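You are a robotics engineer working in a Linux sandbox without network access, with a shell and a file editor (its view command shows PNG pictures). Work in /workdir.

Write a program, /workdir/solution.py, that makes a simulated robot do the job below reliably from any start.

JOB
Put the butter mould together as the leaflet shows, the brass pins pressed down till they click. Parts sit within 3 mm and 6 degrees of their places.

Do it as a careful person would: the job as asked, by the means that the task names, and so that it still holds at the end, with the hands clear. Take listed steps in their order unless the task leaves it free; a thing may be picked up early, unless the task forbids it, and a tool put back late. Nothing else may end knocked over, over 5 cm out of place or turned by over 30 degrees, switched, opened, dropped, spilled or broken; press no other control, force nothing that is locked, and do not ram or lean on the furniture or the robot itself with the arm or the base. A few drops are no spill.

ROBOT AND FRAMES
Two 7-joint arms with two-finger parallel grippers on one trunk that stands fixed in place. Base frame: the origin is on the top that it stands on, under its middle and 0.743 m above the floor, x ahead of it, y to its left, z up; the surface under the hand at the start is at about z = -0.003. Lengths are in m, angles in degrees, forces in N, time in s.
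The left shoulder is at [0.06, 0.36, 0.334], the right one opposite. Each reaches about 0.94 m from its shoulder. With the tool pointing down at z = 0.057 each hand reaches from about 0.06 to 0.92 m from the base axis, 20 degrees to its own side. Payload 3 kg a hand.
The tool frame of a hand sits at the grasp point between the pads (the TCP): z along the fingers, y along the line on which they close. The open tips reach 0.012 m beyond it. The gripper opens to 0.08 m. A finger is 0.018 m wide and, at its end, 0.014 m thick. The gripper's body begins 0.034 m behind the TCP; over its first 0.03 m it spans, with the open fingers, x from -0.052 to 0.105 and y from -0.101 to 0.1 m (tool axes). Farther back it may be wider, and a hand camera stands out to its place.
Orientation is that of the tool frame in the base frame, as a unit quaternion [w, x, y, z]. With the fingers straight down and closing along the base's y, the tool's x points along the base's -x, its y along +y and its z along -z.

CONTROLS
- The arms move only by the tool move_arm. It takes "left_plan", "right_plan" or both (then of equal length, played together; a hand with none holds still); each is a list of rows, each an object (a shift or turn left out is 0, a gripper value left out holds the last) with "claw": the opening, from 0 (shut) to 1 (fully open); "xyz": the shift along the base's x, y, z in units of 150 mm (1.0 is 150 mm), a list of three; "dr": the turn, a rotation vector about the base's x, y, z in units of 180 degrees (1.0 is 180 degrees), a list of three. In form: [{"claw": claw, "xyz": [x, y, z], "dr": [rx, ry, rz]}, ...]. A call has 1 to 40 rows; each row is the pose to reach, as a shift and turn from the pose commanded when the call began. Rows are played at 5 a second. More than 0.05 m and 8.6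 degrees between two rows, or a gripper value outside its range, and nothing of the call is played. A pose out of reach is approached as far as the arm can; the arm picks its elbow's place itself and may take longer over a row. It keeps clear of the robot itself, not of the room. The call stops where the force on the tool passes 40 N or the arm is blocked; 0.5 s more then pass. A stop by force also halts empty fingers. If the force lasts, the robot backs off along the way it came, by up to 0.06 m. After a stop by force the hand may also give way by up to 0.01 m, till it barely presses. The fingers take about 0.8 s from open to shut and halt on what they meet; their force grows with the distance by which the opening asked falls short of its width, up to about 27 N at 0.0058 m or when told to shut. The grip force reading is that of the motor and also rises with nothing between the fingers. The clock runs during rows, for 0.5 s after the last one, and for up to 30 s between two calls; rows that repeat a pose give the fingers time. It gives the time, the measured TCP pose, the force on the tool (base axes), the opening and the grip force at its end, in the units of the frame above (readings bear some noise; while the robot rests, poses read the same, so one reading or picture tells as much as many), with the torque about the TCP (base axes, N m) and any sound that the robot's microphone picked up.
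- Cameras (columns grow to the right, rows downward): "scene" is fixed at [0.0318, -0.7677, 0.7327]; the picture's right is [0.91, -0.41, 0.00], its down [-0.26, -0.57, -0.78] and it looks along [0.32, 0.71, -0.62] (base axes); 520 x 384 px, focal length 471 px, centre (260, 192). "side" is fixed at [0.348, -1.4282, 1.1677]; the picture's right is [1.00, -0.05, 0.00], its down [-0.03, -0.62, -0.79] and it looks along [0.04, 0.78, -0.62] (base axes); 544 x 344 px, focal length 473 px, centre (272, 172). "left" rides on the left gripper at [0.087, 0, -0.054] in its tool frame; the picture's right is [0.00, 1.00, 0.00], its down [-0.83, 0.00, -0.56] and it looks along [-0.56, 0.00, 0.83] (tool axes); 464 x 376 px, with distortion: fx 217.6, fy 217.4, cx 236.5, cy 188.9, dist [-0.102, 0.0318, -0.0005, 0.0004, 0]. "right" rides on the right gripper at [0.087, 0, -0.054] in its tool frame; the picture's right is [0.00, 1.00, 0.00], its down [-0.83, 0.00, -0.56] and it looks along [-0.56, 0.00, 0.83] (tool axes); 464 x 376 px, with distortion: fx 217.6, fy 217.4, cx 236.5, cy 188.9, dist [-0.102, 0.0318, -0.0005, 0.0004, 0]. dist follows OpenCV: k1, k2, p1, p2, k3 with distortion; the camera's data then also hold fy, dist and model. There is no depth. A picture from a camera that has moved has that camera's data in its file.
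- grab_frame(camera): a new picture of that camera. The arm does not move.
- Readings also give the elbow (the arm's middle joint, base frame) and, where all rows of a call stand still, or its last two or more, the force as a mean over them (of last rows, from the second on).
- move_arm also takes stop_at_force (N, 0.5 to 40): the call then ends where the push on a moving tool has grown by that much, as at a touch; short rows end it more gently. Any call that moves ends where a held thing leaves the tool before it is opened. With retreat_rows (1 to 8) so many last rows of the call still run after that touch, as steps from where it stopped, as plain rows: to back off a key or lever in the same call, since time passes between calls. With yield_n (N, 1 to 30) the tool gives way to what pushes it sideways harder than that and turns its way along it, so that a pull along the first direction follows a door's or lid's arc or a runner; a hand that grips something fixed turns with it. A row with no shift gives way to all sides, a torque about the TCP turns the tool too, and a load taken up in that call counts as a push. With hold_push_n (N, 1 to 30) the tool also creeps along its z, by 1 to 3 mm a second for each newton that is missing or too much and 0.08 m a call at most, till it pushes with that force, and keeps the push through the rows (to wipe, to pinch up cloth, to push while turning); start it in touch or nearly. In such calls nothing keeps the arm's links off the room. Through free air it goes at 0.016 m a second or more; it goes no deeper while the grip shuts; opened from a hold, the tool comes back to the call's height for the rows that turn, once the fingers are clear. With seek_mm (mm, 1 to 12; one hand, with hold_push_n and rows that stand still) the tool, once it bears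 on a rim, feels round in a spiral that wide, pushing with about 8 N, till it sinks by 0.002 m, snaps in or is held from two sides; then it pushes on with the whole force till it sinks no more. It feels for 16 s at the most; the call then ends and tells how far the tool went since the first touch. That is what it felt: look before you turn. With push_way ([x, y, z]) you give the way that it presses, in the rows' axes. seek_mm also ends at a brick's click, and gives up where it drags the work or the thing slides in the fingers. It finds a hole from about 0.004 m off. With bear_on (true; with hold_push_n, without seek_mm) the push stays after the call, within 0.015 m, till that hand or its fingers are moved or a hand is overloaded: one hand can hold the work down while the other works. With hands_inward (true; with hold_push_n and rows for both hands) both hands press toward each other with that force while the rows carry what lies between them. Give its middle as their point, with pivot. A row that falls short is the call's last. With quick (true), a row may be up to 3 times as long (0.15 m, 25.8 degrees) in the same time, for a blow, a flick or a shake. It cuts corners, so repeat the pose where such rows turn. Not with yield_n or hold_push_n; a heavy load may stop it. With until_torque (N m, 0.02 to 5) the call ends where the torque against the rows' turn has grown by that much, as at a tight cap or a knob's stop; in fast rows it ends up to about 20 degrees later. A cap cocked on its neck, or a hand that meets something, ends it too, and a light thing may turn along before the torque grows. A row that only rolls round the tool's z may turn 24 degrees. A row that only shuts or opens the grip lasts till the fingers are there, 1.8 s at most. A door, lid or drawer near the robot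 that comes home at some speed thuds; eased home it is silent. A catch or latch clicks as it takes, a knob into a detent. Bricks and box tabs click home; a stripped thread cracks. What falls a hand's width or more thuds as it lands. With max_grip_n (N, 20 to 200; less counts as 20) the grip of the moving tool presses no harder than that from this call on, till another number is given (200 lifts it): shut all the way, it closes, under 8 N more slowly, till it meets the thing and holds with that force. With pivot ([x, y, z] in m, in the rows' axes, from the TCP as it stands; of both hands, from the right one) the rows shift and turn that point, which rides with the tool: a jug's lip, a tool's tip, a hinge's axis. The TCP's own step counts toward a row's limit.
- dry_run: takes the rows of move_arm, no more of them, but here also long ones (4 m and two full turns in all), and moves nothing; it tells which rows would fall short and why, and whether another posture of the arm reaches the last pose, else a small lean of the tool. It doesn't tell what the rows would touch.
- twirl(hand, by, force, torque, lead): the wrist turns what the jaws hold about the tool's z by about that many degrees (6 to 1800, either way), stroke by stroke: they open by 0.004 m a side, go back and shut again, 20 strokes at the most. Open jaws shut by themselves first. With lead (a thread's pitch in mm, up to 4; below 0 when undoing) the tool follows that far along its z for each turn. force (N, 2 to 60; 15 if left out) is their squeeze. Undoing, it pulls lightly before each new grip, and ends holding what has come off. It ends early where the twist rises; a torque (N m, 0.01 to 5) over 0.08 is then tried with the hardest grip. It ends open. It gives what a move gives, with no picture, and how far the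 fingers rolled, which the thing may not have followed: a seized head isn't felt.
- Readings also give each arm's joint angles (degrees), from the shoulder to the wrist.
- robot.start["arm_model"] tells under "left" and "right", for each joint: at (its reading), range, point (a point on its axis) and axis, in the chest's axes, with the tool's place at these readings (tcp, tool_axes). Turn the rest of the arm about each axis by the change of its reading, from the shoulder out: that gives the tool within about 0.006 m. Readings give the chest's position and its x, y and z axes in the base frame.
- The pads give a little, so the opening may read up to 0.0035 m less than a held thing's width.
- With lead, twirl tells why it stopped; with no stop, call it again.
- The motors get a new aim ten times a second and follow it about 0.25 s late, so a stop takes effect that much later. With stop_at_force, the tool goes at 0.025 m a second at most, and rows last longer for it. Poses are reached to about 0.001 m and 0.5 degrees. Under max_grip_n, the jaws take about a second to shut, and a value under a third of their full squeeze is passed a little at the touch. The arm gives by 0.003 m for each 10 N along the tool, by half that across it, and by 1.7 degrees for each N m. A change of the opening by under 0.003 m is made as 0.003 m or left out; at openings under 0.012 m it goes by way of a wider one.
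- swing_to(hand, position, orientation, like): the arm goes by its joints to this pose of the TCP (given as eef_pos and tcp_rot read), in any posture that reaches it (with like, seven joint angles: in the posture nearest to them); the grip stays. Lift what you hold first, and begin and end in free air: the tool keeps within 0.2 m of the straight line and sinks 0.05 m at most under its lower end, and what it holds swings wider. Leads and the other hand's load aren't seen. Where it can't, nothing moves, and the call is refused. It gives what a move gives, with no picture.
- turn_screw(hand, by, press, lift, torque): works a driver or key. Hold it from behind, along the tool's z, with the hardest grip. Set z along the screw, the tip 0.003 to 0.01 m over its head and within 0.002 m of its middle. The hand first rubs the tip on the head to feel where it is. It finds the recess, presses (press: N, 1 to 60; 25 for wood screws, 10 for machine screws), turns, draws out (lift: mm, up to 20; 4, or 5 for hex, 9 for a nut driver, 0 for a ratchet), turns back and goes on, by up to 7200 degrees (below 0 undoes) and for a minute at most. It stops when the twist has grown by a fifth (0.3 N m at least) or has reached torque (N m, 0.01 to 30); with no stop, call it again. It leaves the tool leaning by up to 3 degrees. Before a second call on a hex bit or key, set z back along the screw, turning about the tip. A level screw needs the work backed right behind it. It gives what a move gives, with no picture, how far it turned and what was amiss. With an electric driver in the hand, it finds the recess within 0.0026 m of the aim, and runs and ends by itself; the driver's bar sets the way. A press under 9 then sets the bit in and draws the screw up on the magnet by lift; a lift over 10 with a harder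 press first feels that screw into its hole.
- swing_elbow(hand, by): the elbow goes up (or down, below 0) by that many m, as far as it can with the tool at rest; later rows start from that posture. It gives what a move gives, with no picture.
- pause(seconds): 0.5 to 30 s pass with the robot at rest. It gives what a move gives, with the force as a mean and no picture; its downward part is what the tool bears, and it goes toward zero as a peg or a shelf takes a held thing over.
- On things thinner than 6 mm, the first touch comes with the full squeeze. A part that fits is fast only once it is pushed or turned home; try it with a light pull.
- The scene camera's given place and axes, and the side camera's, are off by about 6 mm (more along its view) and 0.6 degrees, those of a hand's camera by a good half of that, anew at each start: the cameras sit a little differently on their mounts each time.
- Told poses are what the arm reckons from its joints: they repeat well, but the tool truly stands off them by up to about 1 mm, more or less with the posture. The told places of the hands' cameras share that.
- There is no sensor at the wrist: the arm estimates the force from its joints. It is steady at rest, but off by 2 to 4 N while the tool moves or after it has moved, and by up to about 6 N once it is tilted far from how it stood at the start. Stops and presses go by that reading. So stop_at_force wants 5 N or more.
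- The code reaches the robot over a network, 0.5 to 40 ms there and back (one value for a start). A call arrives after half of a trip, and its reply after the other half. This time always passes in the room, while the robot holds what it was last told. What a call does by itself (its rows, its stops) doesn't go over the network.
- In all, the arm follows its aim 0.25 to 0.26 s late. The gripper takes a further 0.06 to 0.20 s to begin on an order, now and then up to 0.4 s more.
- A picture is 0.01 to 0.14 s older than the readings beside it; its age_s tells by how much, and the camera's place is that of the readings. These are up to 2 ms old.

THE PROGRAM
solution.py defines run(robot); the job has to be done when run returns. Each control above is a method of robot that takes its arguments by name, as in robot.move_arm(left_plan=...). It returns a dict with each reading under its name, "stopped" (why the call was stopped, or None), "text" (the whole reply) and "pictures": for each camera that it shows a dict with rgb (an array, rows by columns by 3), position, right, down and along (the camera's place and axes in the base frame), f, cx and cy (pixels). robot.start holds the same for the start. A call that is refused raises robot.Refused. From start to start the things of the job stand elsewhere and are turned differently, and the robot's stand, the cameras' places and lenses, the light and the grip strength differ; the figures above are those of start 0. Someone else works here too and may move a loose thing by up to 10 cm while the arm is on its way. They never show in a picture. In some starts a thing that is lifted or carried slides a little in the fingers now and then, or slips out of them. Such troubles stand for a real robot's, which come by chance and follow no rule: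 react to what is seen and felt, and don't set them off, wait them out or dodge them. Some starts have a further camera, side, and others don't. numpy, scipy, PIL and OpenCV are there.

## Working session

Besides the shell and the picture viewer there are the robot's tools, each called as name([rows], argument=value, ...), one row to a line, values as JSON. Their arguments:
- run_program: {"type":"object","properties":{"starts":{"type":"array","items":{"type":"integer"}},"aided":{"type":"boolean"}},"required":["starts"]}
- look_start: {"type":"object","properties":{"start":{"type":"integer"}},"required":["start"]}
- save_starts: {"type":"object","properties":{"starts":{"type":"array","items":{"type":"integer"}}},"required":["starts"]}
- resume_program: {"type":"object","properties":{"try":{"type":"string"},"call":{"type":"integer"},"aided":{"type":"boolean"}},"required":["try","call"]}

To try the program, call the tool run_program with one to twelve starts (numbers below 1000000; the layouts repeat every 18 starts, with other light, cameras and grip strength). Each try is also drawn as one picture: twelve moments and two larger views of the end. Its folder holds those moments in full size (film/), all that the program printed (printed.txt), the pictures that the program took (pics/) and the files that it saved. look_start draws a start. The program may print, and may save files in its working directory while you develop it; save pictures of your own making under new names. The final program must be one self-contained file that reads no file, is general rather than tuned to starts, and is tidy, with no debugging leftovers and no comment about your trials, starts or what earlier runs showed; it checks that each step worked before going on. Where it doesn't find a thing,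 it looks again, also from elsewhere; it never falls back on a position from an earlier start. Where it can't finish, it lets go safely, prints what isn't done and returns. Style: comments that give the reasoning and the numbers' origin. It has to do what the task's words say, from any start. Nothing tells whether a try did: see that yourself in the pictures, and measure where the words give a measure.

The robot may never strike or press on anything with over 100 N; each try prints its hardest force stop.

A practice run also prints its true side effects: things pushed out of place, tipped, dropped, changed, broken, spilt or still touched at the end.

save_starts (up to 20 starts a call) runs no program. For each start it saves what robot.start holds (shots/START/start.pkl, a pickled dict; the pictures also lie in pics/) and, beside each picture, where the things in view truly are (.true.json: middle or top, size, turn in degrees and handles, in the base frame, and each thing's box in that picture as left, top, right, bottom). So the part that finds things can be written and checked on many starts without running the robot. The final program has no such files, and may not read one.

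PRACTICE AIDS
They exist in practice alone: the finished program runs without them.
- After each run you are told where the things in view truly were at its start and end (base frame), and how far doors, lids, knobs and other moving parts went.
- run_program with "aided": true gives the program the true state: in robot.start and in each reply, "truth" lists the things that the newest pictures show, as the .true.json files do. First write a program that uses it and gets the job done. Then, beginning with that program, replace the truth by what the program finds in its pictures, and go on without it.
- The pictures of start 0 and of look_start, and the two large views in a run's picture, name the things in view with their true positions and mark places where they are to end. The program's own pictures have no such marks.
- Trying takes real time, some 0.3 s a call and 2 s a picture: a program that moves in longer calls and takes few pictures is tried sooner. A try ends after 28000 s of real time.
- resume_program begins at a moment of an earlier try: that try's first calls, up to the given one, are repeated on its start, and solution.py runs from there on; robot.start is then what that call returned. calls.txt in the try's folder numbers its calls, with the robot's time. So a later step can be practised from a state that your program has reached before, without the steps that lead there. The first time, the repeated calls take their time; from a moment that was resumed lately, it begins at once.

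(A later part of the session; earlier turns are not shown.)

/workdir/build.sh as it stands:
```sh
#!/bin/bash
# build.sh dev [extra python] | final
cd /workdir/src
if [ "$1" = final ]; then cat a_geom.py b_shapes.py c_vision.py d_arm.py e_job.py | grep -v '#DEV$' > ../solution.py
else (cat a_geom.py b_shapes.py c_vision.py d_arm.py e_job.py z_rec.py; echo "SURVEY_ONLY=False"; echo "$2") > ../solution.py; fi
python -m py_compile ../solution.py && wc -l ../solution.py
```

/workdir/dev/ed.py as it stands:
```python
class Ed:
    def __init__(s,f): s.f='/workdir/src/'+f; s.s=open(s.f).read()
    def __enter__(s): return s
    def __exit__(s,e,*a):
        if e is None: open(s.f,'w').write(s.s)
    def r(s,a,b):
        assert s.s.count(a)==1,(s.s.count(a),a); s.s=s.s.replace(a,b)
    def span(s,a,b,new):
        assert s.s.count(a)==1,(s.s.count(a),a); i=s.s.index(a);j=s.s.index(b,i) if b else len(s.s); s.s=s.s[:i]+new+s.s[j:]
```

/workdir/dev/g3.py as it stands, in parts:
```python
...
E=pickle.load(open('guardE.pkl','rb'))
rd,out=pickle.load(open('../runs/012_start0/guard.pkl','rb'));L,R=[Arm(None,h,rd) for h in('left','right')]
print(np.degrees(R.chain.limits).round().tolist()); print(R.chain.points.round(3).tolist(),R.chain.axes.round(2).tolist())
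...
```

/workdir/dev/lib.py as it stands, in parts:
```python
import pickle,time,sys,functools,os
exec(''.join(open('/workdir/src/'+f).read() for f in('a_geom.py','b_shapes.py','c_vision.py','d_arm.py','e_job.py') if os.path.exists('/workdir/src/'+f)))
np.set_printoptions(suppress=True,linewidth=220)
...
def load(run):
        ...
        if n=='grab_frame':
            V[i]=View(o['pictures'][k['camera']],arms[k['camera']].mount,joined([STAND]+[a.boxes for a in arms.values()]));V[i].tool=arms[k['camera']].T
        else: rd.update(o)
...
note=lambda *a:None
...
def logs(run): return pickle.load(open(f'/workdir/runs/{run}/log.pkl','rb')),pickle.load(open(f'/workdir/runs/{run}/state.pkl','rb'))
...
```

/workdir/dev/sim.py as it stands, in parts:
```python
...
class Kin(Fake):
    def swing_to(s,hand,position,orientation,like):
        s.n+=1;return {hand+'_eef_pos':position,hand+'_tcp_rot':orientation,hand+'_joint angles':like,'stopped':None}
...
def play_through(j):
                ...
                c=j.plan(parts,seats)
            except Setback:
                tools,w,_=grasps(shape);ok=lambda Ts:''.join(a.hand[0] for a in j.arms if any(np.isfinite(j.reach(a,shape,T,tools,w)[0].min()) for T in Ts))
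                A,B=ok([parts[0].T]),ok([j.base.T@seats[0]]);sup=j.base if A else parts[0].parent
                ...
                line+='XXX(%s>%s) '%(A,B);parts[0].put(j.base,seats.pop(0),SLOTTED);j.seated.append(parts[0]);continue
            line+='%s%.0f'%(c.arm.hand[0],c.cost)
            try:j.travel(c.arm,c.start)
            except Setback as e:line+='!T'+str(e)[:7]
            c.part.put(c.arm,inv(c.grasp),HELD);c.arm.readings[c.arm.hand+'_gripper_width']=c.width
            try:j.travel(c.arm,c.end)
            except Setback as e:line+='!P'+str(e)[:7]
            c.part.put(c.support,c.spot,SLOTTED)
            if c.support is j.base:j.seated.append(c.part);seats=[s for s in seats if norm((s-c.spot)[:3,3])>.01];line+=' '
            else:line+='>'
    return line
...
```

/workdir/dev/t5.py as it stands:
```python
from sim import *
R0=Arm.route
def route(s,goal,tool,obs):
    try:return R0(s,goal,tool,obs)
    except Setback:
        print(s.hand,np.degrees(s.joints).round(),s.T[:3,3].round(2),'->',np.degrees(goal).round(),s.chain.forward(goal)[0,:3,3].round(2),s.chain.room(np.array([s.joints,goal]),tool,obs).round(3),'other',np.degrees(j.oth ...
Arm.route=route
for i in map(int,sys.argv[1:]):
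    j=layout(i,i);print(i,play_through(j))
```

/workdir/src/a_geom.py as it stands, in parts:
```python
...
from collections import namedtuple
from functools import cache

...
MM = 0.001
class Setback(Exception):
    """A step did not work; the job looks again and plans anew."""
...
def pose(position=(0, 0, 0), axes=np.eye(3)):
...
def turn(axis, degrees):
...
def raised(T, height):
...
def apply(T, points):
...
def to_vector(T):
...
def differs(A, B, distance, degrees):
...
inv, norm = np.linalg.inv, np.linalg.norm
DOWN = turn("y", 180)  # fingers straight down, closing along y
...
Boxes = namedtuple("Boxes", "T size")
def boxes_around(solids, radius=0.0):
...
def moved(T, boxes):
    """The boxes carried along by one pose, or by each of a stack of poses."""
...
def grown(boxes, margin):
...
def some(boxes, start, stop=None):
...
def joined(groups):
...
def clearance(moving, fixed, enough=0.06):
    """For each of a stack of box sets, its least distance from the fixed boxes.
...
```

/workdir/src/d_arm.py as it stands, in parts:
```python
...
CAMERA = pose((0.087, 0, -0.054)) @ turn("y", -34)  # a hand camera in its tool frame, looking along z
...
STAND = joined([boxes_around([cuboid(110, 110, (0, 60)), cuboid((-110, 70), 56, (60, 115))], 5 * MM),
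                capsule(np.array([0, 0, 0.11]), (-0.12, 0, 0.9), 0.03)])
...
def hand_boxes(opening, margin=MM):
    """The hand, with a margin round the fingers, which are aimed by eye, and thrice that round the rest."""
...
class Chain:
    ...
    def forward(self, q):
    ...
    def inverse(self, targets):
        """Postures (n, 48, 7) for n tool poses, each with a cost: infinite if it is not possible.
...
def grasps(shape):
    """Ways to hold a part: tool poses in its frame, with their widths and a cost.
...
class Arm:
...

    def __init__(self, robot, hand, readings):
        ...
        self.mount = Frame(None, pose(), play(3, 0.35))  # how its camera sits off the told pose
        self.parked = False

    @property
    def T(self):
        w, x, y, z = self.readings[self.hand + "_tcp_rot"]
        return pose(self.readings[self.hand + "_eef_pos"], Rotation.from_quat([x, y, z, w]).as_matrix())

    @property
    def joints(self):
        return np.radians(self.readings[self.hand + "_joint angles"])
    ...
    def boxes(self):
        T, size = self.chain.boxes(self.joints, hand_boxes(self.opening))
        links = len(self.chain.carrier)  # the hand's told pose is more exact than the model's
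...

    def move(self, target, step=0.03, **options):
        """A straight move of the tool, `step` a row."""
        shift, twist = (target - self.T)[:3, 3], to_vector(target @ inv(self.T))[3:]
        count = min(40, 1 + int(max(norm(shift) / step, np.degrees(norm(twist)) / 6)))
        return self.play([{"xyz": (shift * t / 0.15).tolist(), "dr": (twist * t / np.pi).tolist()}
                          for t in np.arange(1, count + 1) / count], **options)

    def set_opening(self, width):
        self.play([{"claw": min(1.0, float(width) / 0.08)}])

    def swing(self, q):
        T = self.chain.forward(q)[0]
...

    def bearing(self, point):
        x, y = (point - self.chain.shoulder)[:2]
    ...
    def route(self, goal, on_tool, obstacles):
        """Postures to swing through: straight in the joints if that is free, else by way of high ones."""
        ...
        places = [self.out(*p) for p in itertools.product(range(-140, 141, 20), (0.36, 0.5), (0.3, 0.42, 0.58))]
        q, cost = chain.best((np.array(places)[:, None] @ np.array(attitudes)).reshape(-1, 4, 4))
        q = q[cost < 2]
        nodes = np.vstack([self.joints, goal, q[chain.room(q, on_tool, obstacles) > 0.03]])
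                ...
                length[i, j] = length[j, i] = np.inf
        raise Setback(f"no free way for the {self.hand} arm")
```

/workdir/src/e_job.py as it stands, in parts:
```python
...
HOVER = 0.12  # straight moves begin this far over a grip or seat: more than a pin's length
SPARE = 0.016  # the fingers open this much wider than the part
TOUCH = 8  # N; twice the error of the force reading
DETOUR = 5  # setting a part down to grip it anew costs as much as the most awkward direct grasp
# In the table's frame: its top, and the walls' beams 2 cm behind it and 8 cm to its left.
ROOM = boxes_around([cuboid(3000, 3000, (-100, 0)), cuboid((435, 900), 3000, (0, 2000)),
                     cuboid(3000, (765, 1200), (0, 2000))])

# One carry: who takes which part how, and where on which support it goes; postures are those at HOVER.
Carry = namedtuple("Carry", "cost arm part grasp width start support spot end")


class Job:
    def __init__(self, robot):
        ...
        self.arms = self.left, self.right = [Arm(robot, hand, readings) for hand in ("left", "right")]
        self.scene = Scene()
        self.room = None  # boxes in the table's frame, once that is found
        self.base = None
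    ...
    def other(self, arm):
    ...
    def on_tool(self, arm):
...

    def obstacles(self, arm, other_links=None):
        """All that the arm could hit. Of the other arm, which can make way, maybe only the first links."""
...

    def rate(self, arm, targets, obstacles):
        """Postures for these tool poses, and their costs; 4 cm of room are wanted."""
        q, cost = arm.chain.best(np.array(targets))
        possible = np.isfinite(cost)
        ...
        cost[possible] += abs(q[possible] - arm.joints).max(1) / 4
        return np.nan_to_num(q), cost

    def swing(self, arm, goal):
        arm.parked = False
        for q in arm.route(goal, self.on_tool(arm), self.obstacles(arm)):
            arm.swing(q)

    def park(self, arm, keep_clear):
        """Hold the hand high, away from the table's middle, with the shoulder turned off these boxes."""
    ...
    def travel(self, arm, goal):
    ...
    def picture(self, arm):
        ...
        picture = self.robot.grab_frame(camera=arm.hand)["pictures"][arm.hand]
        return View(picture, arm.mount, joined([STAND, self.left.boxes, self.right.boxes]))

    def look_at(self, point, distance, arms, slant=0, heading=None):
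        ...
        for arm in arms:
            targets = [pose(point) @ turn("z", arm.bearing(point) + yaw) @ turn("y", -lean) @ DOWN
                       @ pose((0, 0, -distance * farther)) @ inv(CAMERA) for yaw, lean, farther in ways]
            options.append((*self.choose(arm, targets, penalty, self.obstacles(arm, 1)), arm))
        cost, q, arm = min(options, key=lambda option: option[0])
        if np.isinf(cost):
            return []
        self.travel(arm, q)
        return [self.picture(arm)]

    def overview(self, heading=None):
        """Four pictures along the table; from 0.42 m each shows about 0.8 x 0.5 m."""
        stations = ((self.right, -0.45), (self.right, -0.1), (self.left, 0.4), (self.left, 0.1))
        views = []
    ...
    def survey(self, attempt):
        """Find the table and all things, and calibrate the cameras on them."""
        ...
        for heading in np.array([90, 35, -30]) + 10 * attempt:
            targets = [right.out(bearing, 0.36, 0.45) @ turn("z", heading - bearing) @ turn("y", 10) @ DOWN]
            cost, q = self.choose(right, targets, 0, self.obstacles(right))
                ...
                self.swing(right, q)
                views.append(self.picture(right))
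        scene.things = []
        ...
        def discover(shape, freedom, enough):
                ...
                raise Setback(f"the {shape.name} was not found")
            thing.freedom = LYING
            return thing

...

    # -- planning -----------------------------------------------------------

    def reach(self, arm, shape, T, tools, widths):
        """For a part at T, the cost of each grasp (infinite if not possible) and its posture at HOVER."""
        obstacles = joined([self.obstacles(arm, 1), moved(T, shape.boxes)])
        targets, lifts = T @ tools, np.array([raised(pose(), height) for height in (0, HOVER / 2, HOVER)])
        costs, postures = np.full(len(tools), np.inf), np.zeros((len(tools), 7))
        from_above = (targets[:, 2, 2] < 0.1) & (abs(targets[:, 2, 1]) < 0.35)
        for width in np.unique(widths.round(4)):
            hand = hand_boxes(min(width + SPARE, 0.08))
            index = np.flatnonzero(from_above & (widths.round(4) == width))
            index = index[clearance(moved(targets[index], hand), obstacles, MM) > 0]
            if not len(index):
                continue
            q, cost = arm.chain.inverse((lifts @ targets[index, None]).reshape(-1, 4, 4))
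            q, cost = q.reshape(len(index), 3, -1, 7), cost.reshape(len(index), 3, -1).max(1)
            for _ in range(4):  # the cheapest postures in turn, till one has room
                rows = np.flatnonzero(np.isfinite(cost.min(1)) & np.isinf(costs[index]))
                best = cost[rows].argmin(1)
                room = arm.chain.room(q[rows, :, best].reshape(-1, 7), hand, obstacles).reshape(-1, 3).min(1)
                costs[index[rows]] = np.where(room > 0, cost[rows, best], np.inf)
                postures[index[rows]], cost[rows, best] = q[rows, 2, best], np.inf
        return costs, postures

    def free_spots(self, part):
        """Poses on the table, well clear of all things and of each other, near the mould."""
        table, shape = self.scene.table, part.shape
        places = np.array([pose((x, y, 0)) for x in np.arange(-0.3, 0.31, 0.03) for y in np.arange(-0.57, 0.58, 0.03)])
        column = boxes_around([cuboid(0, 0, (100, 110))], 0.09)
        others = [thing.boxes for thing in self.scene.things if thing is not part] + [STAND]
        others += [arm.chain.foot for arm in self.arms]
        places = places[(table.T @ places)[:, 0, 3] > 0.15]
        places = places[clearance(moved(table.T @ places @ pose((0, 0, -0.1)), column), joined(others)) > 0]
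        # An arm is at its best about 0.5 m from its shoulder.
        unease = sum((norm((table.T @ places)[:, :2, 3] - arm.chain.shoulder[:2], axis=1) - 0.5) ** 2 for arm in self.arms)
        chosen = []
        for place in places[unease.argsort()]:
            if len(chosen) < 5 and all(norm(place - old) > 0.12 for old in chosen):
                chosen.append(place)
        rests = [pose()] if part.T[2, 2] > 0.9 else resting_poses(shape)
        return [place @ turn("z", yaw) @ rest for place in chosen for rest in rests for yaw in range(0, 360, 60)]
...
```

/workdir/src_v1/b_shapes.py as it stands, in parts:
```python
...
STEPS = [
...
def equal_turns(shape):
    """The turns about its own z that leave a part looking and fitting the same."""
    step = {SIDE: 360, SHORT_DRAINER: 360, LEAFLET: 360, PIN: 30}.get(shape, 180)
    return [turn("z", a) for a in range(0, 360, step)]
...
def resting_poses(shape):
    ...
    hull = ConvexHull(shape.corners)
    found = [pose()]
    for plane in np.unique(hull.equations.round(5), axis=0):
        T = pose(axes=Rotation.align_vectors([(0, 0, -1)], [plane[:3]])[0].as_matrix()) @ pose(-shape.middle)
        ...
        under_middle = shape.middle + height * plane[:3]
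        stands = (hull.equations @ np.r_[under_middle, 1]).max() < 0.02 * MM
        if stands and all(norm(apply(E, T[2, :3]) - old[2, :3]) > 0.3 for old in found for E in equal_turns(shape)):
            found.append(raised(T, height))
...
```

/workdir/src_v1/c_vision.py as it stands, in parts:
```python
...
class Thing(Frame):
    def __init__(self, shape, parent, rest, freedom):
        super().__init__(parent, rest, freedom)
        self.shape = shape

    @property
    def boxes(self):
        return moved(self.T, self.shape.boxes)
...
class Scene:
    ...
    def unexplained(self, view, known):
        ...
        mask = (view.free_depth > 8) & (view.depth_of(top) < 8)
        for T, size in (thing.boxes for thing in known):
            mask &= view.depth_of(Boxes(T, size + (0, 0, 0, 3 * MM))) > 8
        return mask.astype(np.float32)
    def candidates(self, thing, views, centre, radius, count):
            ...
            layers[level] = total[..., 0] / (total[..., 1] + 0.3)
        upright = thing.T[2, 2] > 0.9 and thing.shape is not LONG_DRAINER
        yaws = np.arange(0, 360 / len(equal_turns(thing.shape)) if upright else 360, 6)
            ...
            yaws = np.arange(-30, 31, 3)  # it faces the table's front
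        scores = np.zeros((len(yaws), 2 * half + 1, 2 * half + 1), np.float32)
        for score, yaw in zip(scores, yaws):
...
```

```bash
cd /workdir && grep -h "> seat" runs/01[01]*/notes.txt | awk '{$1="";print}' | sort | awk '{k=$2; m[k]=m[k]" "$NF} END{for(k in m)print k,m[k]}'; grep -h "> seat" runs/011_start[24]/notes.txt | cut -c1-110; cd dev; python - <<'EOF'
from lib import *
L,S=logs('010_start0')
print({repr(o.get('heard','absent')) for n,k,o in L})
print({k:(np.round(v['position'],2)) for k,v in L[0][2]['pictures'].items()})
rd,out=pickle.load(open('../runs/012_start0/guard.pkl','rb'))
print([t for k,T,t in out if 'short' not in t][:1])
EOF
```

```text
<presser  0.70 0.76
<brass  0.60 0.59 0.73 0.66 0.28 0.00 0.70
<end  0.82 0.82 0.79 0.84 0.86 0.84 0.85 0.85 0.85 0.78
<yoke  0.92 0.82 0.91 0.93 0.92 0.91 0.91 0.88
<print  0.92 0.91 0.90 0.80 0.81 0.94 0.88
<grooved  0.73 0.80 0.85 0.80 0.73 0.69 0.74 0.68 0.71 0.83 0.65 0.66 0.59
70> seat <print off[-1 -0.2 -0.7 0.3 0.5 -0.2] err[-0.5 0.1 -1.4 -0.6 0]> 0.90
100> seat <grooved off[0.8 -0.4 -0.4 -0.1 -0.2 0.1] err[0.6 0.4 0.3 -0.3 0]> 0.65
127> seat <grooved off[-0.2 -0.2 -0.1 0 0.4 -0.2] err[0.1 -0.2 0.4 0.5 0]> 0.80
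154> seat <end off[0.1 -1 1.2 0.4 0 0.1] err[1 -0.4 2.2 -0.3 0]> 0.85
181> seat <end off[-0.1 0.1 0.3 -0.1 -0.1 -0] err[-0.5 0.4 0.3 0.5 0]> 0.82
211> seat <yoke off[-0.1 -0.2 -0 0 0.2 0.2] err[0.2 0.9 -0.1 -0.2 0]> 0.92
240> seat <yoke off[-0.1 0.5 -0.1 -0.2 -0.3 -0.3] err[0.1 0.3 0.7 0.3 0]> 0.82
275> seat <brass off[0 0 0 0 0 0] err[117.7 102.3 -0.2 0.8 1]> 0.00
113> seat <print off[0.4 -0.2 0.2 0.5 -0 0.1] err[-0.6 -0.3 1.9 -0.3 0]> 0.94
141> seat <grooved off[0 -0.2 -0.3 -0 0.3 -0] err[-1.3 0.2 1 -0.4 0]> 0.74
168> seat <grooved off[-0.5 -0 -0 0.1 0 -0.2] err[-0.8 0 1.5 0.4 0]> 0.85
195> seat <end off[0.2 1.1 1.1 -0.5 0.2 0.2] err[-2.2 -0.1 2.6 -0.1 0]> 0.78
222> seat <end off[-0.2 -1.4 1.1 0.7 -0.2 -0.2] err[0.5 -0.2 2.2 -0.6 0]> 0.84
250> seat <yoke off[0 -0.7 -0.1 0.1 -0 -0.5] err[-0.1 0.3 1.5 0.1 0]> 0.92
277> seat <yoke off[0.2 -0.6 -0.4 0.2 -0.1 -0] err[0.3 0.3 1.3 -0.4 0]> 0.91
311> seat <brass off[-0.3 0.1 -0.9 -0.1 -0.4 -0] err[-1.5 -0.2 0.4 0.7 1]> 0.66
343> seat <brass off[-0.2 -0.3 0.4 0.5 0.1 0.1] err[-0.3 -0.1 0.5 -0 1]> 0.59
373> seat <presser off[0.4 -0 -0.5 0.4 -0.1 0.5] err[0.1 0.6 1.1 0.4 0]> 0.70
{"'absent'", "'snap'"}
{'scene': array([ 0.03, -0.77,  0.73]), 'right': array([ 0.5 , -0.24,  0.29]), 'left': array([0.46, 0.24, 0.33]), 'side': array([ 0.35, -1.43,  1.17])}
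['every row is in reach']
```

View /workdir/start0/pics/000_side.png

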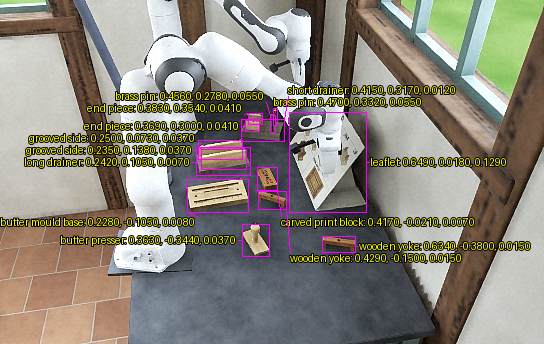

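```bash
cd /workdir/dev && cat > e3.py <<'EOF'
from ed import Ed
with Ed('c_vision.py') as e:
    e.span('        upright = thing.T[2, 2] > 0.9','        scores = np.zeros','''        # Of turns that look the same, the smallest is taken. The leaflet faces the table's front.
        twofold = thing.T[2, 2] > 0.9 and len(equal_turns(thing.shape)) > 1
        widest = 30 if thing.shape is LEAFLET else 90 if twofold else 180
        yaws = np.arange(-widest, widest, min(widest / 10, 6))
''')
    e.r('''        self.shape = shape

    @property
    def boxes''','''        self.shape, self.home = shape, rest

    @property
    def boxes''')
    e.r('''        for T, size in (thing.boxes for thing in known):
            mask &= view.depth_of(Boxes(T, size + (0, 0, 0, 3 * MM))) > 8''','''        for thing in known:
            mask &= view.depth_of(grown(thing.boxes, 3 * MM)) > 8''')
with Ed('b_shapes.py') as e:
    e.r("{SIDE: 360, SHORT_DRAINER: 360,","{SIDE: 360, LONG_DRAINER: 360, SHORT_DRAINER: 360,")
with Ed('d_arm.py') as e:
    e.r('''        self.parked = False
''','''        self.parked = False
        self.failures = []  # tool poses that it could not get to
        self.clicked = False
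''')
    e.span('''        T, size = self.chain.boxes(self.joints, hand''','    def move(','''        hand = hand_boxes(self.opening, 0)
        T, size = some(self.chain.boxes(self.joints, hand), 0, len(self.chain.carrier))
        return joined([Boxes(T[0], size), moved(self.T, hand)])  # the told pose is more exact than the model's

    def failure(self, target, why):
        """A setback to raise; the pose is remembered, so that the next plan is another."""
        self.failures.append(target)
        return Setback(f"the {self.hand} arm {why}")

    def aversion(self, targets):
        """Extra cost of tool poses over or under a failed one, fading out at 6 cm or about 35 degrees."""
        cost = np.zeros(len(targets))
        for gap in (targets - T for T in self.failures):
            cost += 12 * np.maximum(1 - norm(gap[:, :2, 3], axis=1) / 0.06 - norm(gap[:, :3, :3], axis=(1, 2)) / 0.85, 0)
        return cost

    def play(self, rows, **options):
        reply = self.robot.move_arm(**{self.hand + "_plan": rows}, **options)
        self.readings.update(reply)
        self.clicked |= any(sound in str(reply.get("heard")) for sound in ("snap", "click"))

    def rows_to(self, target, step):
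        shift, twist = (target - self.T)[:3, 3], to_vector(target @ inv(self.T))[3:]
        count = min(40, 1 + int(max(norm(shift) / step, np.degrees(norm(twist)) / 6)))
        return [{"xyz": (shift * t / 0.15).tolist(), "dr": (twist * t / np.pi).tolist()}
                for t in np.arange(1, count + 1) / count]

    def rehearse(self, target):
        """Make sure that the robot's own guard and joint limits allow a straight move."""
        if "fall short" in self.robot.dry_run(**{self.hand + "_plan": self.rows_to(target, 0.015)})["text"]:
            raise self.failure(target, "cannot reach down")

''')
    e.span('''        shift, twist = (target - self.T)[:3, 3], to_vector(target @ inv(self.T))[3:]
        count = min(40, 1 + int(max(norm(shift) / step, np.degrees(norm(twist)) / 6)))
        return self.play(''','    def set_opening','''        self.play(self.rows_to(target, step), **options)

''')
    e.span('    def swing(self, q):','    def bearing','''    def swing(self, goal, on_tool, obstacles):
        """Go to a posture by a free way."""
        self.parked, target = False, self.chain.forward(goal)[0]
        for q in self.route(goal, on_tool, obstacles):
            T = self.chain.forward(q)[0]
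            x, y, z, w = Rotation.from_matrix(T[:3, :3]).as_quat().tolist()
            try:
                self.readings.update(self.robot.swing_to(hand=self.hand, position=T[:3, 3].tolist(),
                                                         orientation=[w, x, y, z], like=np.degrees(q).tolist()))
            except self.robot.Refused:
                raise self.failure(T, "was refused its swing") from None
            if self.readings["stopped"]:
                raise self.failure(target, "was stopped on its way")

''')
    e.r('''        q, cost = chain.best((np.array(places)[:, None] @ np.array(attitudes)).reshape(-1, 4, 4))
        q = q[cost < 2]''','''        targets = (np.array(places)[:, None] @ np.array(attitudes)).reshape(-1, 4, 4)
        q, cost = chain.best(targets)
        q = q[cost + self.aversion(targets) < 2]''')
    e.r('''raise Setback(f"no free way for the {self.hand} arm")''','''raise self.failure(chain.forward(goal)[0], "has no free way")''')
    e.r('''    @property
    def boxes(self):
        hand =''','''    @property
    def force(self):
        return np.array(self.readings[self.hand + "_wrist_force"])

    @property
    def boxes(self):
        hand =''')
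with Ed('e_job.py') as e:
    e.span('    def obstacles(','    def rate(','''    def obstacles(self, arm, other_links=None, without=None):
        """All that the arm could hit. Of the other arm, which can make way, maybe only the first links."""
        # The robot's own guard keeps a hand nearly 1 cm off the other arm and 3 cm off the feet.
        groups = [STAND, grown(some(self.other(arm).boxes, 0, other_links), 0.008)]
        groups += [grown(each.chain.foot, 0.027) for each in self.arms]
        groups += [thing.boxes for thing in self.scene.things if thing.parent is not arm and thing is not without]
        return joined(groups + ([moved(self.scene.table.T, self.room)] if self.room else []))

''')
    e.r("return np.nan_to_num(q), cost\n","return np.nan_to_num(q), cost + arm.aversion(targets)\n")
    e.r("arm.chain.best(np.array(targets))","arm.chain.best(targets)")
    e.span('    def swing(','    def park(','''    def swing(self, arm, goal):
        arm.swing(goal, self.on_tool(arm), self.obstacles(arm))

''')
    e.span('''            targets = [pose(point) @''','    def overview','''            targets = [pose(point) @ turn("z", arm.bearing(point) + yaw) @ turn("y", -lean) @ DOWN
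                       @ pose((0, 0, -distance * farther)) @ inv(CAMERA) for yaw, lean, farther in ways]
            q, cost = self.rate(arm, np.array(targets), self.obstacles(arm, 1))
            options += zip(cost + penalty, q, itertools.repeat(arm))
        cost, q, arm = min(options, key=lambda option: option[0])
        if np.isfinite(cost):
            with suppress(Setback):  # the callers make do with fewer pictures
                self.travel(arm, q)
                return [self.picture(arm)]
        return []

''')
    e.span('''            targets = [right.out(''','''                views.append(self.picture(right))''','''            target = right.out(bearing, 0.36, 0.45) @ turn("z", heading - bearing) @ turn("y", 10) @ DOWN
            q, cost = self.rate(right, target[None], self.obstacles(right))
            if np.isfinite(cost[0]):
                self.swing(right, q[0])
''')
    e.r("thing.freedom = LYING\n","thing.freedom, thing.home = LYING, thing.local\n")
    e.r("joined([STAND, self.left.boxes, self.right.boxes]))","joined([self.feet, self.left.boxes, self.right.boxes]))")
    e.r("        self.scene = Scene()\n","        self.feet = joined([STAND] + [arm.chain.foot for arm in self.arms])\n        self.scene = Scene()\n")
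    e.span('    # -- planning ---',None,'''    # -- planning -----------------------------------------------------------

    def reach(self, arm, part, T, tools, widths):
        """For the part at T, the cost of each grasp (infinite if not possible) and its posture at HOVER."""
        around, itself = self.obstacles(arm, 1, part), moved(T, part.shape.boxes)
        obstacles = joined([around, itself])
        targets, lifts = T @ tools, np.array([raised(pose(), height) for height in (0, HOVER / 2, HOVER)])
        costs, postures = np.full(len(tools), np.inf), np.zeros((len(tools), 7))
        from_above = (targets[:, 2, 2] < 0.1) & (abs(targets[:, 2, 1]) < 0.35)
        for width in np.unique(widths.round(4)):
            hand = hand_boxes(min(width + SPARE, 0.08))
            index = np.flatnonzero(from_above & (widths.round(4) == width))
            index = index[clearance(moved(targets[index], hand), obstacles, MM) > 0]
            index = index[clearance(moved(targets[index], hand_boxes(width - 2 * MM)), around, MM) > 0]
            if not len(index):
                continue
            q, cost = arm.chain.inverse((lifts @ targets[index, None]).reshape(-1, 4, 4))
            q, cost = q.reshape(len(index), 3, -1, 7), cost.reshape(len(index), 3, -1).max(1)
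            for _ in range(4):  # the cheapest postures in turn, till one has room
                rows = np.flatnonzero(np.isfinite(cost.min(1)) & np.isinf(costs[index]))
                best = cost[rows].argmin(1)
                room = arm.chain.room(q[rows, :, best].reshape(-1, 7), hand, obstacles).reshape(-1, 3).min(1)
                costs[index[rows]] = np.where(room > 0, cost[rows, best], np.inf)
                postures[index[rows]], cost[rows, best] = q[rows, 2, best], np.inf
        return costs + arm.aversion(targets), postures

    def free_spots(self, part):
        """Poses on the table in front of the robot, 9 cm clear of all things and apart from each other."""
        table, shape = self.scene.table, part.shape
        places = np.array([pose((x, y, 0)) for x in np.arange(-0.3, 0.31, 0.03) for y in np.arange(-0.57, 0.58, 0.03)])
        places = places[(table.T @ places)[:, 0, 3] > 0.15]
        others = joined([thing.boxes for thing in self.scene.things if thing is not part] + [self.feet])
        places = places[clearance(moved(table.T @ places, boxes_around([cuboid(0, 0, (0, 10))], 0.09)), others) > 0]
        # An arm is at its best about 0.5 m from its shoulder.
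        reaches = [norm((table.T @ places)[:, :2, 3] - arm.chain.shoulder[:2], axis=1) for arm in self.arms]
        chosen = []
        for place in places[norm(np.subtract(reaches, 0.5), axis=0).argsort()]:
            if len(chosen) < 5 and all(norm(place - old) > 0.12 for old in chosen):
                chosen.append(place)
        rests = [pose()] if part.T[2, 2] > 0.9 and shape is not PIN else resting_poses(shape)
        return [place @ turn("z", yaw) @ rest for place in chosen for rest in rests for yaw in range(0, 360, 60)]

    def plan(self, parts, seats):
        """The cheapest carry of one of the parts to a seat, or to a spot from where that is easy.

        Where no hand has room at a part or at a seat, it is a shift of that drainer or of the mould.
        """
        shape, table = parts[0].shape, self.scene.table
        tools, widths, costs = grasps(shape)
        if parts[0].parent in self.arms:  # only the grasp that it has will do for this carry
            part, arm = parts[0], parts[0].parent
            tools, widths, costs = np.r_[tools, [inv(part.local)]], np.r_[widths, arm.opening], np.r_[costs, 0]
            takes = {(arm, part): (np.r_[np.full(len(costs) - 1, np.inf), 0], np.zeros((len(costs), 7)))}
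        else:
            takes = {(arm, part): self.reach(arm, part, part.T, tools, widths) for arm in self.arms for part in parts}
            for part in parts:
                if part.parent is not table and all(np.isinf(takes[arm, part][0].min()) for arm in self.arms):
                    return self.plan_shift(part.parent, part.rest, shape)

        def puts(support, spot):
            return {arm: self.reach(arm, parts[0], support.T @ spot, tools, widths) for arm in self.arms}

        def carries(support, spot, put, extra):
            for (arm, part), (take, starts) in takes.items():
                total = costs + take + put[arm][0] + extra
                k = total.argmin()
                yield Carry(total[k], arm, part, tools[k], widths[k], starts[k], support, spot, put[arm][1][k])

        options, seating = [], {arm: np.inf if seats else 0 for arm in self.arms}
        for seat in seats:
            ways = [(seat @ E, puts(self.base, seat @ E)) for E in equal_turns(shape)]
            if all(np.isinf(put[arm][0].min()) for _, put in ways for arm in self.arms) and len(takes) > 1:
                return self.plan_shift(self.base, seat, shape)
            for spot, put in ways:
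                options += carries(self.base, spot, put, 0)
                seating = {arm: np.minimum(seating[arm], put[arm][0]) for arm in self.arms}
        for spot in self.free_spots(parts[0]):
            if any(option.cost < DETOUR + 2 for option in options):
                break
            put = puts(table, spot)
            onward = min((costs + put[arm][0] + seating[arm]).min() for arm in self.arms)
            options += carries(table, spot, put, DETOUR + onward)
        if all(np.isinf(option.cost) for option in options):
            raise Setback(f"no way was found to bring the {shape.name} to its seat")
        return min(options, key=lambda option: option.cost)

    def plan_shift(self, support, slot, shape):
        """A drag of a drainer or the mould, by a part that sits in it, that makes room for a hand at the slot.

        It stays within 4 cm and 24 degrees of where it was found: the job allows 5 cm and 30.
        """
        table, members = self.scene.table, self.scene.group(support)
        shifts = [np.zeros(3)] + [turn("z", a)[:3, 0] * r for a in range(0, 360, 20) for r in (0.02, 0.04)]
        spots = np.array([pose(shift) @ support.home @ turn("z", a) for shift in shifts for a in range(-24, 25, 12)])
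        others = joined([thing.boxes for thing in self.scene.things if thing not in members] + [self.feet])
        gaps = clearance(moved(table.T @ np.r_[spots, [support.local]], support.shape.boxes), others)
        spots = spots[gaps[:-1] >= min(6 * MM, gaps[-1])]
        tools, widths, costs = grasps(shape)
        upright = tools[(costs == 0) & (widths < widths.min() + MM) & (tools[:, 2, 2] < -0.9)]
        hands = [moved(table.T @ spots @ slot @ tool, hand_boxes(0.03)) for tool in upright]
        room = np.max([clearance(hand, joined([others, moved(table.T, ROOM)]), 0.2) for hand in hands], 0)
        for spot in spots[np.argsort(-room)[:12]]:
            options, before = [], (support.rest, support.offset)
            for part, arm in itertools.product([t for t in members if t.shape in (BLOCK, SIDE, END, PIN)], self.arms):
                tools, widths, costs = grasps(part.shape)
                take, starts = self.reach(arm, part, part.T, tools, widths)
                support.put(table, spot, LYING)
                put, ends = self.reach(arm, part, part.T, tools, widths)
                support.rest, support.offset = before
                total = costs + take + put + 20 * part.shape.is_round  # a pin cannot steer
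                total[abs(starts - ends).max(1) > 1] = np.inf  # no change of posture under way
                k = total.argmin()
                options.append(Carry(total[k], arm, part, tools[k], widths[k], starts[k], None, spot, None))
            if any(np.isfinite(option.cost) for option in options) and differs(spot, support.local, 0.01, 6):
                return min(options, key=lambda option: option.cost)
        raise Setback(f"there is no room for a hand at the {support.shape.name}")

    # -- handling -----------------------------------------------------------

    def check_grip(self, arm):
        """Notice that the load has left the fingers: no part is thinner than 7 mm."""
        part = self.load(arm)
        if part and arm.opening < 0.005:
            part.hand_to(self.scene.table, LYING)
            part.rest[2, 3] = 0
            self.doubtful.append(part)
            raise Setback(f"the {part.shape.name} slipped out of the fingers")

    def grip(self, carry):
        arm, part, scene = carry.arm, carry.part, self.scene
        ground, planned = part if part.parent is scene.table else part.parent, part.T
        self.travel(arm, carry.start)
        opening = min(carry.width + SPARE, 0.08)
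        arm.set_opening(opening)
        for height in (0.05, 0.03):  # at 0.03 the fingertips are still over the part
            view = self.observe(arm, ground)
            if part is not ground:
                scene.adjust([view], [ground, part], (4, 3, 2))
            note('aim', part, *scene.match([part], [view]))  #DEV
            target = part.T @ carry.grasp
            if (differs(planned, part.T, 0.012, 8)
                    or clearance(moved(target[None], hand_boxes(opening)), self.obstacles(arm, 0)) < -4 * MM):
                raise Setback(f"things near the {part.shape.name} have been moved")
            arm.rehearse(target)
            arm.move(raised(target, height), 0.015)
        arm.move(target, 0.005, stop_at_force=TOUCH)
        if differs(arm.T, target, 3 * MM, 3):
            raise arm.failure(target, f"met something on the way to the {part.shape.name}")
        arm.set_opening(0)
        if abs(arm.opening - carry.width) > 0.0045:  # the pads give by up to 3.5 mm
            arm.set_opening(opening)
            raise arm.failure(target, f"missed the {part.shape.name}")

    def ungrip(self, arm):
        arm.set_opening(arm.opening + SPARE)
        arm.move(raised(arm.T, 0.06), 0.01)

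    def drag(self, carry):
        """Slide what the part sits in over the table to the spot."""
        arm, support, table = carry.arm, carry.part.parent, self.scene.table
        self.grip(carry)
        hold = inv(support.T) @ arm.T
        target = table.T @ carry.spot @ hold
        arm.move(raised(target, (arm.T - target)[2, 3]), 0.002, stop_at_force=2 * TOUCH)
        support.put(table, inv(table.T) @ arm.T @ inv(hold), LYING)
        self.ungrip(arm)
        self.observe(arm, support)

    def take(self, carry):
        arm, part = carry.arm, carry.part
        self.grip(carry)
        part.put(arm, inv(carry.grasp), HELD_ROUND if part.shape.is_round else HELD)
        arm.move(raised(arm.T, 0.03), 0.005)  # gently out of its slot
        arm.move(raised(arm.T, HOVER - 0.03), 0.015)
        self.check_grip(arm)

    def put(self, carry):
        """Lower the load into its spot till it touches. If that is too early, lift, look and aim again."""
        arm, part, support, spot = carry.arm, carry.part, carry.support, carry.spot
        planned = support.T
        self.travel(arm, carry.end)

        def over(height):
            return raised(support.T @ spot @ inv(part.local), height)

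        heights = np.arange(0.006, HOVER, 0.002)
        rising = moved(np.array([raised(support.T @ spot, h) for h in heights]), part.shape.boxes)
        entry = heights[np.argmax(clearance(rising, self.obstacles(arm, 0)) > 5 * MM)]
        for attempt in range(5):
            self.observe(arm, support)
            if differs(planned, support.T, 0.012, 5):
                raise Setback("the mould has been moved")
            arm.rehearse(over(0))
            arm.move(over(entry), 0.015)
            if attempt == 0:
                continue  # the deciding picture is the one from just above the spot
            if differs(arm.T, over(entry), 0.3 * MM, 0.15):
                arm.move(over(entry))
            arm.clicked = False
            arm.move(over(-2.5 * MM), 0.003, stop_at_force=TOUCH)
            self.check_grip(arm)
            short = (arm.T - over(0))[2, 3]
            note('short', short * 1000, part)  #DEV
            if short < (CATCH if part.shape is PIN and support is self.base else 0) + 2 * MM:
                part.put(support, spot, SLOTTED if support is self.base else LYING)
                return self.ungrip(arm)
            arm.move(raised(arm.T, entry - short), 0.01)
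        raise arm.failure(over(0), f"did not get the {part.shape.name} into its place")

    def press(self, arm, pin):
        """Press the pin down with the shut fingertips, harder step by step, till it clicks."""
        tip = np.r_[np.clip(-0.05 * arm.T[2, 0], -0.008, 0.008), 0, 0.012]  # their lowest point
        head = apply(pin.T, (0, 0, PIN.corners[:, 2].max()))
        home = pose(head, arm.T[:3, :3]) @ pose(-tip)
        arm.set_opening(0)
        arm.move(raised(home, CATCH + 0.008), 0.01)
        unloaded = arm.force
        arm.move(raised(home, -2 * MM), 0.002, stop_at_force=TOUCH)
        for _ in range(14):
            if arm.clicked or norm(arm.force - unloaded) > PRESS:
                break
            arm.move(raised(arm.T, -1.5 * MM), MM)
        proud = (arm.T - home)[2, 3]
        note('press', arm.clicked, proud * 1000)  #DEV
        arm.move(raised(arm.T, 0.05), 0.01)
        arm.set_opening(0.05)
        if not arm.clicked and proud > CATCH / 2:
            raise arm.failure(home, "did not make the pin click")

    def sits(self, part, views):
        """Measure a part on the mould. The job allows 3 mm and 6 degrees."""
        self.scene.adjust(views, [self.base, part])
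        match = self.scene.match([part], views)[0]
        note('seat', part, match)  #DEV
        return match > SEEN and not differs(part.local, part.rest, 2.5 * MM, 4)

    def rise(self):
        """Bring the hands straight up out of the work."""
        for arm in self.arms:
            missing = self.scene.table.T[2, 3] + 0.2 - arm.T[2, 3]
            if missing > 0.01:
                arm.move(raised(arm.T, min(missing, HOVER)), 0.02)

    def advance(self, shape, seats):
        """Make one carry or shift towards seating a part of this kind."""
        while self.doubtful:
            self.seek(self.doubtful[0])
            self.doubtful.pop(0)
        parts = [t for t in self.scene.things if t.shape is shape and t not in self.seated]
        begun = [part for part in parts if part.parent in self.arms or part.parent is self.base]
        taken = [t.rest[:3, 3] for t in self.seated if t.shape is shape]
        carry = self.plan(begun or parts, [s for s in seats if all(norm(s[:3, 3] - p) > 0.01 for p in taken)])
        arm, part = carry.arm, carry.part
        note('plan', arm.hand, part, carry.cost, to_vector(inv(DOWN) @ carry.grasp), 'DRAG' if not carry.support else 'seat' if carry.support is self.base else 'TABLE', carry.spot[:3, 3])  #DEV
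        if not carry.support:
            return self.drag(carry)
        if not self.load(arm):
            self.take(carry)
        self.put(carry)
        if carry.support is self.base:
            if shape is PIN:
                self.press(arm, part)
            views = [self.observe(arm, self.base)]
            if not (self.sits(part, views) or self.sits(part, self.look_at(part.middle, 0.22, [arm], 12) or views)):
                raise Setback(f"the {shape.name} does not sit in its place")
            self.seated.append(part)

    def fit(self, shape, seats):
        """Seat all parts of this kind, looking and planning anew after each setback. Did that work?"""
        for _ in range(10 * len(seats)):
            try:
                self.advance(shape, seats)
            except (Setback, self.robot.Refused) as setback:
                print(f"Setback: {setback}.")
                note('SETBACK', str(setback))  #DEV
                for arm in self.arms:
                    with suppress(Setback):
                        self.check_grip(arm)
            self.rise()
            if sum(part.shape is shape for part in self.seated) == len(seats):
                return True
        return False

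    def let_go(self, arm):
        """Set a load down on a free spot, or else on whatever is under it."""
        with suppress(Setback, self.robot.Refused):
            self.put(self.plan([self.load(arm)], []))
        if self.load(arm):
            arm.move(raised(arm.T, -arm.T[2, 3]), 0.005, stop_at_force=TOUCH)
            self.load(arm).hand_to(self.scene.table, LYING)
            self.ungrip(arm)
        self.rise()

    def finish(self):
        """Empty the hands, look the mould over from two sides, and take the hands away from it."""
        for arm in self.arms:
            if self.load(arm):
                self.let_go(arm)
            arm.set_opening(0.08)
        top = self.base.middle + (0, 0, 0.06)
        views = [view for heading in (-60, 60) for view in self.look_at(top, 0.25, self.arms, 12, heading)]
        for part in self.seated:
            if views and self.scene.match([part], views)[1] > 30 and not self.sits(part, views):
                print(f"Not confirmed by the last look: the seat of a {part.shape.name}.")
        for arm in self.arms:
            with suppress(Setback):
                if not arm.parked:
                    self.park(arm, self.base.boxes)


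def run(robot):
    job = Job(robot)
    for attempt in range(4):
        try:
            job.survey(attempt)
            break
        except (Setback, robot.Refused) as setback:
            print(f"Setback: {setback}.")
    else:
        print("Not done: nothing was put together, since not all things were found.")
        return
    if SURVEY_ONLY: return  #DEV
    steps = list(STEPS)
    while steps and job.fit(*steps[0]):
        steps.pop(0)
    job.finish()
    print("Not done: " + ", ".join(shape.name for shape, _ in steps) if steps else "The butter mould is put together.")
''')
    e.r('''DETOUR = 5 ''','''CATCH = 0.006  # a pin meets its catch this far from home
PRESS = 31  # N; a push fit takes up to about 25, and the force reading may be off by 6
DETOUR = 5 ''')
    e.r("postures are those at HOVER.\n","postures are those at HOVER.\n# With no support, the part stays in its slot and serves to drag what it sits in to the spot.\n")
with Ed('a_geom.py') as e:
    e.r("from functools","from contextlib import suppress\nfrom functools")
with Ed('b_shapes.py') as e:
    e.r("    found = [pose()]\n","    found = [] if shape is PIN else [pose()]\n")
    e.r("        stands = (hull.equations @ np.r_[under_middle, 1]).max() < 0.02 * MM\n","        stands = (hull.equations @ np.r_[under_middle, 1]).max() < 0.02 * MM and (shape is not PIN or height < 0.02)\n")
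EOF
python e3.py && python - <<'EOF'
s=open('sim.py').read()
a=s.index("            except Setback:\n                tools");b=s.index("            line+='%s%.0f'")
s=s[:a]+'''            except Setback as e:
                tools,w,_=grasps(shape);ok=lambda T,p:''.join(a.hand[0] for a in j.arms if np.isfinite(j.reach(a,p,T,tools,w)[0].min()))
                line+='XXX(%s>%s) '%([ok(p.T,p) for p in parts],[ok(j.base.T@s,parts[0]) for s in seats]);parts[0].put(j.base,seats.pop(0),SLOTTED);j.seated.append(parts[0]);continue
            if not c.support:
                sup=c.part.parent;d=to_vector(inv(sup.local)@c.spot)*U;sup.put(j.scene.table,c.spot,LYING)
                line+='[%s %s%.0f %s %.0f/%.0f]'%(sup.shape.name[:2],c.arm.hand[0],c.cost,c.part.shape.name[:2],norm(d[:2]),d[5]);continue
'''+s[b:]
s=s.replace("str(e)[:7]","str(e)[-8:]")
open('sim.py','w').write(s)
EOF
python -c "
from lib import *
for s in (BLOCK,SIDE,END,YOKE,PIN,PRESSER): print(s.name,[(T[2,:3].round(2).tolist()) for T in resting_poses(s)])"
export OMP_NUM_THREADS=1; (python sim.py 0 > s0.txt 2>&1 & python sim.py 1 > s1.txt 2>&1; wait); cat s0.txt s1.txt | sort -n
```

```text
print block [[0.0, 0.0, 1.0], [1.0, 0.0, 0.0], [0.0, 1.0, 0.0], [-0.0, 0.0, -1.0]]
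grooved side [[0.0, 0.0, 1.0], [1.0, 0.0, 0.0], [0.0, 1.0, 0.0], [-0.0, 0.0, -1.0], [0.0, -1.0, 0.0], [-1.0, 0.0, 0.0]]
end piece [[0.0, 0.0, 1.0], [1.0, 0.0, 0.0], [0.0, 1.0, 0.0], [-0.0, 0.0, -1.0]]
yoke [[0.0, 0.0, 1.0], [1.0, 0.0, 0.0], [0.0, 1.0, 0.0], [-0.0, 0.0, -1.0]]
brass pin [[0.98, 0.19, 0.07]]
presser [[0.0, 0.0, 1.0], [0.86, 0.0, -0.51], [0.17, 0.03, -0.98], [0.0, 0.99, -0.15]]
                    ~~~~~~~^^^^^^^^^^^^^^^^^^^^^^^^^^^^^^^^^^^^^^^^^^^^^^^^^^^^^^^^^^^^^^^^^^^^^^^^^^^^^^^^^^^^^
                    ~~~~~~~^^^^^^^^^^^^^^^^^^^^^^^^^^^^^^^^^^^^^^^^^^^^^^^^^^^^^^^^^^^^^^^^^^^^^^^^^^^^^^^^^^^^^
    for a in j.arms:a.swing(a.chain.best(np.array([a.out(-20*np.sign(a.chain.shoulder[1]),.4,.45)@DOWN]))[0][0])
    for a in j.arms:a.swing(a.chain.best(np.array([a.out(-20*np.sign(a.chain.shoulder[1]),.4,.45)@DOWN]))[0][0])
    j=layout(i,k);t0=time.time()
    j=layout(i,k);t0=time.time()
  File "/workdir/dev/sim.py", line 24, in layout
  File "/workdir/dev/sim.py", line 24, in layout
  File "/workdir/dev/sim.py", line 56, in <module>
  File "/workdir/dev/sim.py", line 56, in <module>
Traceback (most recent call last):
Traceback (most recent call last):
TypeError: Arm.swing() missing 2 required positional arguments: 'on_tool' and 'obstacles'
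TypeError: Arm.swing() missing 2 required positional arguments: 'on_tool' and 'obstacles'
```

```bash
cd /workdir/dev && cat > e4.py <<'EOF'
from ed import Ed
with Ed('b_shapes.py') as e:
    e.span('    found = [] if shape is PIN','        if stands and','''    found = []
    for plane in sorted(np.unique(hull.equations.round(5), axis=0), key=lambda plane: plane[2]):
        T = pose(axes=Rotation.align_vectors([(0, 0, -1)], [plane[:3]])[0].as_matrix()) @ pose(-shape.middle)
        height = -apply(T, shape.corners)[:, 2].min()
        plumb = apply(inv(T), circle(50, -1000) * height)  # under its middle, when tipped by 3 degrees any way
        stands = (plumb @ hull.equations[:, :3].T + hull.equations[:, 3]).max() < 0.02 * MM
''')
EOF
python e4.py; sed -i 's/for a in j.arms:a.swing(\(.*\))$/for a in j.arms:a.swing(\1,hand_boxes(0),STAND)/' sim.py; python -c "
from lib import *
for s in (BLOCK,SIDE,END,YOKE,PIN,PRESSER): print(s.name,[(T[2,:3].round(2).tolist()) for T in resting_poses(s)])"
export OMP_NUM_THREADS=1; (python sim.py 0 > s0.txt 2>&1 & python sim.py 1 > s1.txt 2>&1; wait); cat s0.txt s1.txt | sort -n
```

```text
print block [[0.0, 0.0, 1.0], [1.0, 0.0, 0.0], [0.0, 1.0, 0.0], [-0.0, 0.0, -1.0]]
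grooved side [[0.0, 0.0, 1.0], [1.0, 0.0, 0.0], [0.0, 1.0, 0.0], [0.0, -1.0, 0.0], [-1.0, 0.0, 0.0], [-0.0, 0.0, -1.0]]
end piece [[0.0, 0.0, 1.0], [1.0, 0.0, 0.0], [0.0, 1.0, 0.0], [-0.0, 0.0, -1.0]]
yoke [[0.0, 0.0, 1.0], [1.0, 0.0, 0.0], [0.0, 1.0, 0.0], [-0.0, 0.0, -1.0]]
brass pin [[0.98, 0.19, 0.07], [-0.0, 0.0, -1.0]]
presser [[0.0, 0.0, 1.0], [0.0, 0.99, -0.15], [0.86, 0.0, -0.51]]
 0/ 0  bl:l0  si:l1 r1  pi:r1 l1  yo:l0 r2  pi:l0 l0  pr:l0  sw 31 23s
 1/ 1  bl:r2  si:l0 l0  pi:[sh r0 en 40/-24]r1 r7>l1  yo:r0 l2  pi:r0 l2  pr:l0  sw 52 46s
 2/ 2  bl:l3  si:r0 r0  pi:r0 r0  yo:l0 r0  pi:r0 l0  pr:l0  sw 29 23s
 3/ 3  bl:r0  si:r2 l2  pi:l1 l6>r0  yo:r0 l1  pi:l1 l3  pr:r0  sw 41 26s
 4/ 4  bl:r0  si:l0 l2  pi:l0 l2  yo:r0 l0  pi:l0 l1  pr:r0  sw 30 22s
 6/ 6  bl:l1  si:l0 l0  pi:l4 r7!Tfree way!Pfree way>l2  yo:l0 r4  pi:l1 l2  pr:l0  sw 38 35s
 8/ 8  bl:l0  si:l0 l0  pi:[sh r0 en 40/24]r1 l3  yo:l0 r5>l0  pi:r0 r3  pr:l0  sw 43 29s
 9/ 9  bl:l0  si:l0 l0  pi:l0 l1  yo:l2 r4  pi:l0 l0  pr:l0  sw 36 21s
10/10  bl:r0  si:r0 l5  pi:l4 l7>r0  yo:r0 r0  pi:l2 l3  pr:r0  sw 46 23s
11/11  bl:l2  si:l0 l0  pi:[ba l0 gr 40/-24]l2 r2  yo:r1 r4  pi:l0 l1  pr:r2  sw 36 26s
12/12  bl:r1  si:r0 r1  pi:[sh r6 en 40/24]r0 r2  yo:r0 r1  pi:r0 r1  pr:l0  sw 30 24s
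13/13  bl:r0  si:r0 l2  pi:l1 l4  yo:r0 r2  pi:l1 r2  pr:r0  sw 35 23s
14/14  bl:l0  si:l0 l1  pi:l0 l3  yo:l3 r3  pi:l0 l1  pr:r2  sw 37 18s
15/15  bl:l1  si:l0 l0  pi:r0 l0  yo:r1 r5  pi:r0 l0  pr:r0  sw 30 23s
16/16  bl:r0  si:r2 l8>r1  pi:l5 l9>r0  yo:r0 l3  pi:l2 l3  pr:r0  sw 51 49s
17/17  bl:r0  si:l2 l8>r0  pi:l3 l11>r4  yo:r0 r4  pi:l1 l3  pr:r0  sw 43 43s
23/23  bl:r0  si:l2 l2  pi:l1 l6>r0  yo:r0 r0  pi:l0 l2  pr:r0  sw 36 24s
25/25  bl:l0  si:l0 l6  pi:l3 r8>l2  yo:r3 r5  pi:r1 l5  pr:l1  sw 48 35s
```

```bash
cd /workdir/dev && cat > e5.py <<'EOF'
from ed import Ed
with Ed('e_job.py') as e:
    e.r('''        cost += 15 * np.maximum(0.5 - norm((targets - self.scene.table.T)[:, :2, 3], axis=1), 0) + abs(q[:, 0]) / 2
        cost -= 300''','''        for point, distance in ((self.scene.table.T[:3, 3], 0.5), (self.other(arm).chain.shoulder, 0.85)):
            cost += 15 * np.maximum(distance - norm(targets[:, :2, 3] - point[:2], axis=1), 0)
        cost += abs(q[:, 0]) / 2 - 300''')
    e.r("away from the table's middle, with the shoulder turned off these boxes.","away from the table's middle and the other arm, the shoulder turned off these boxes.")
EOF
python e5.py; export OMP_NUM_THREADS=1; python t5.py 6; cd ..; ./build.sh dev; cd dev; (nohup python sim.py 0 200 > s0.txt 2>&1 &) ; (nohup python sim.py 1 200 > s1.txt 2>&1 &)
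```

```text
6  bl:l1  si:l0 l0  pi:l4 r7>l2  yo:l0 r4  pi:l1 l2  pr:l0 
1528 ../solution.py
```

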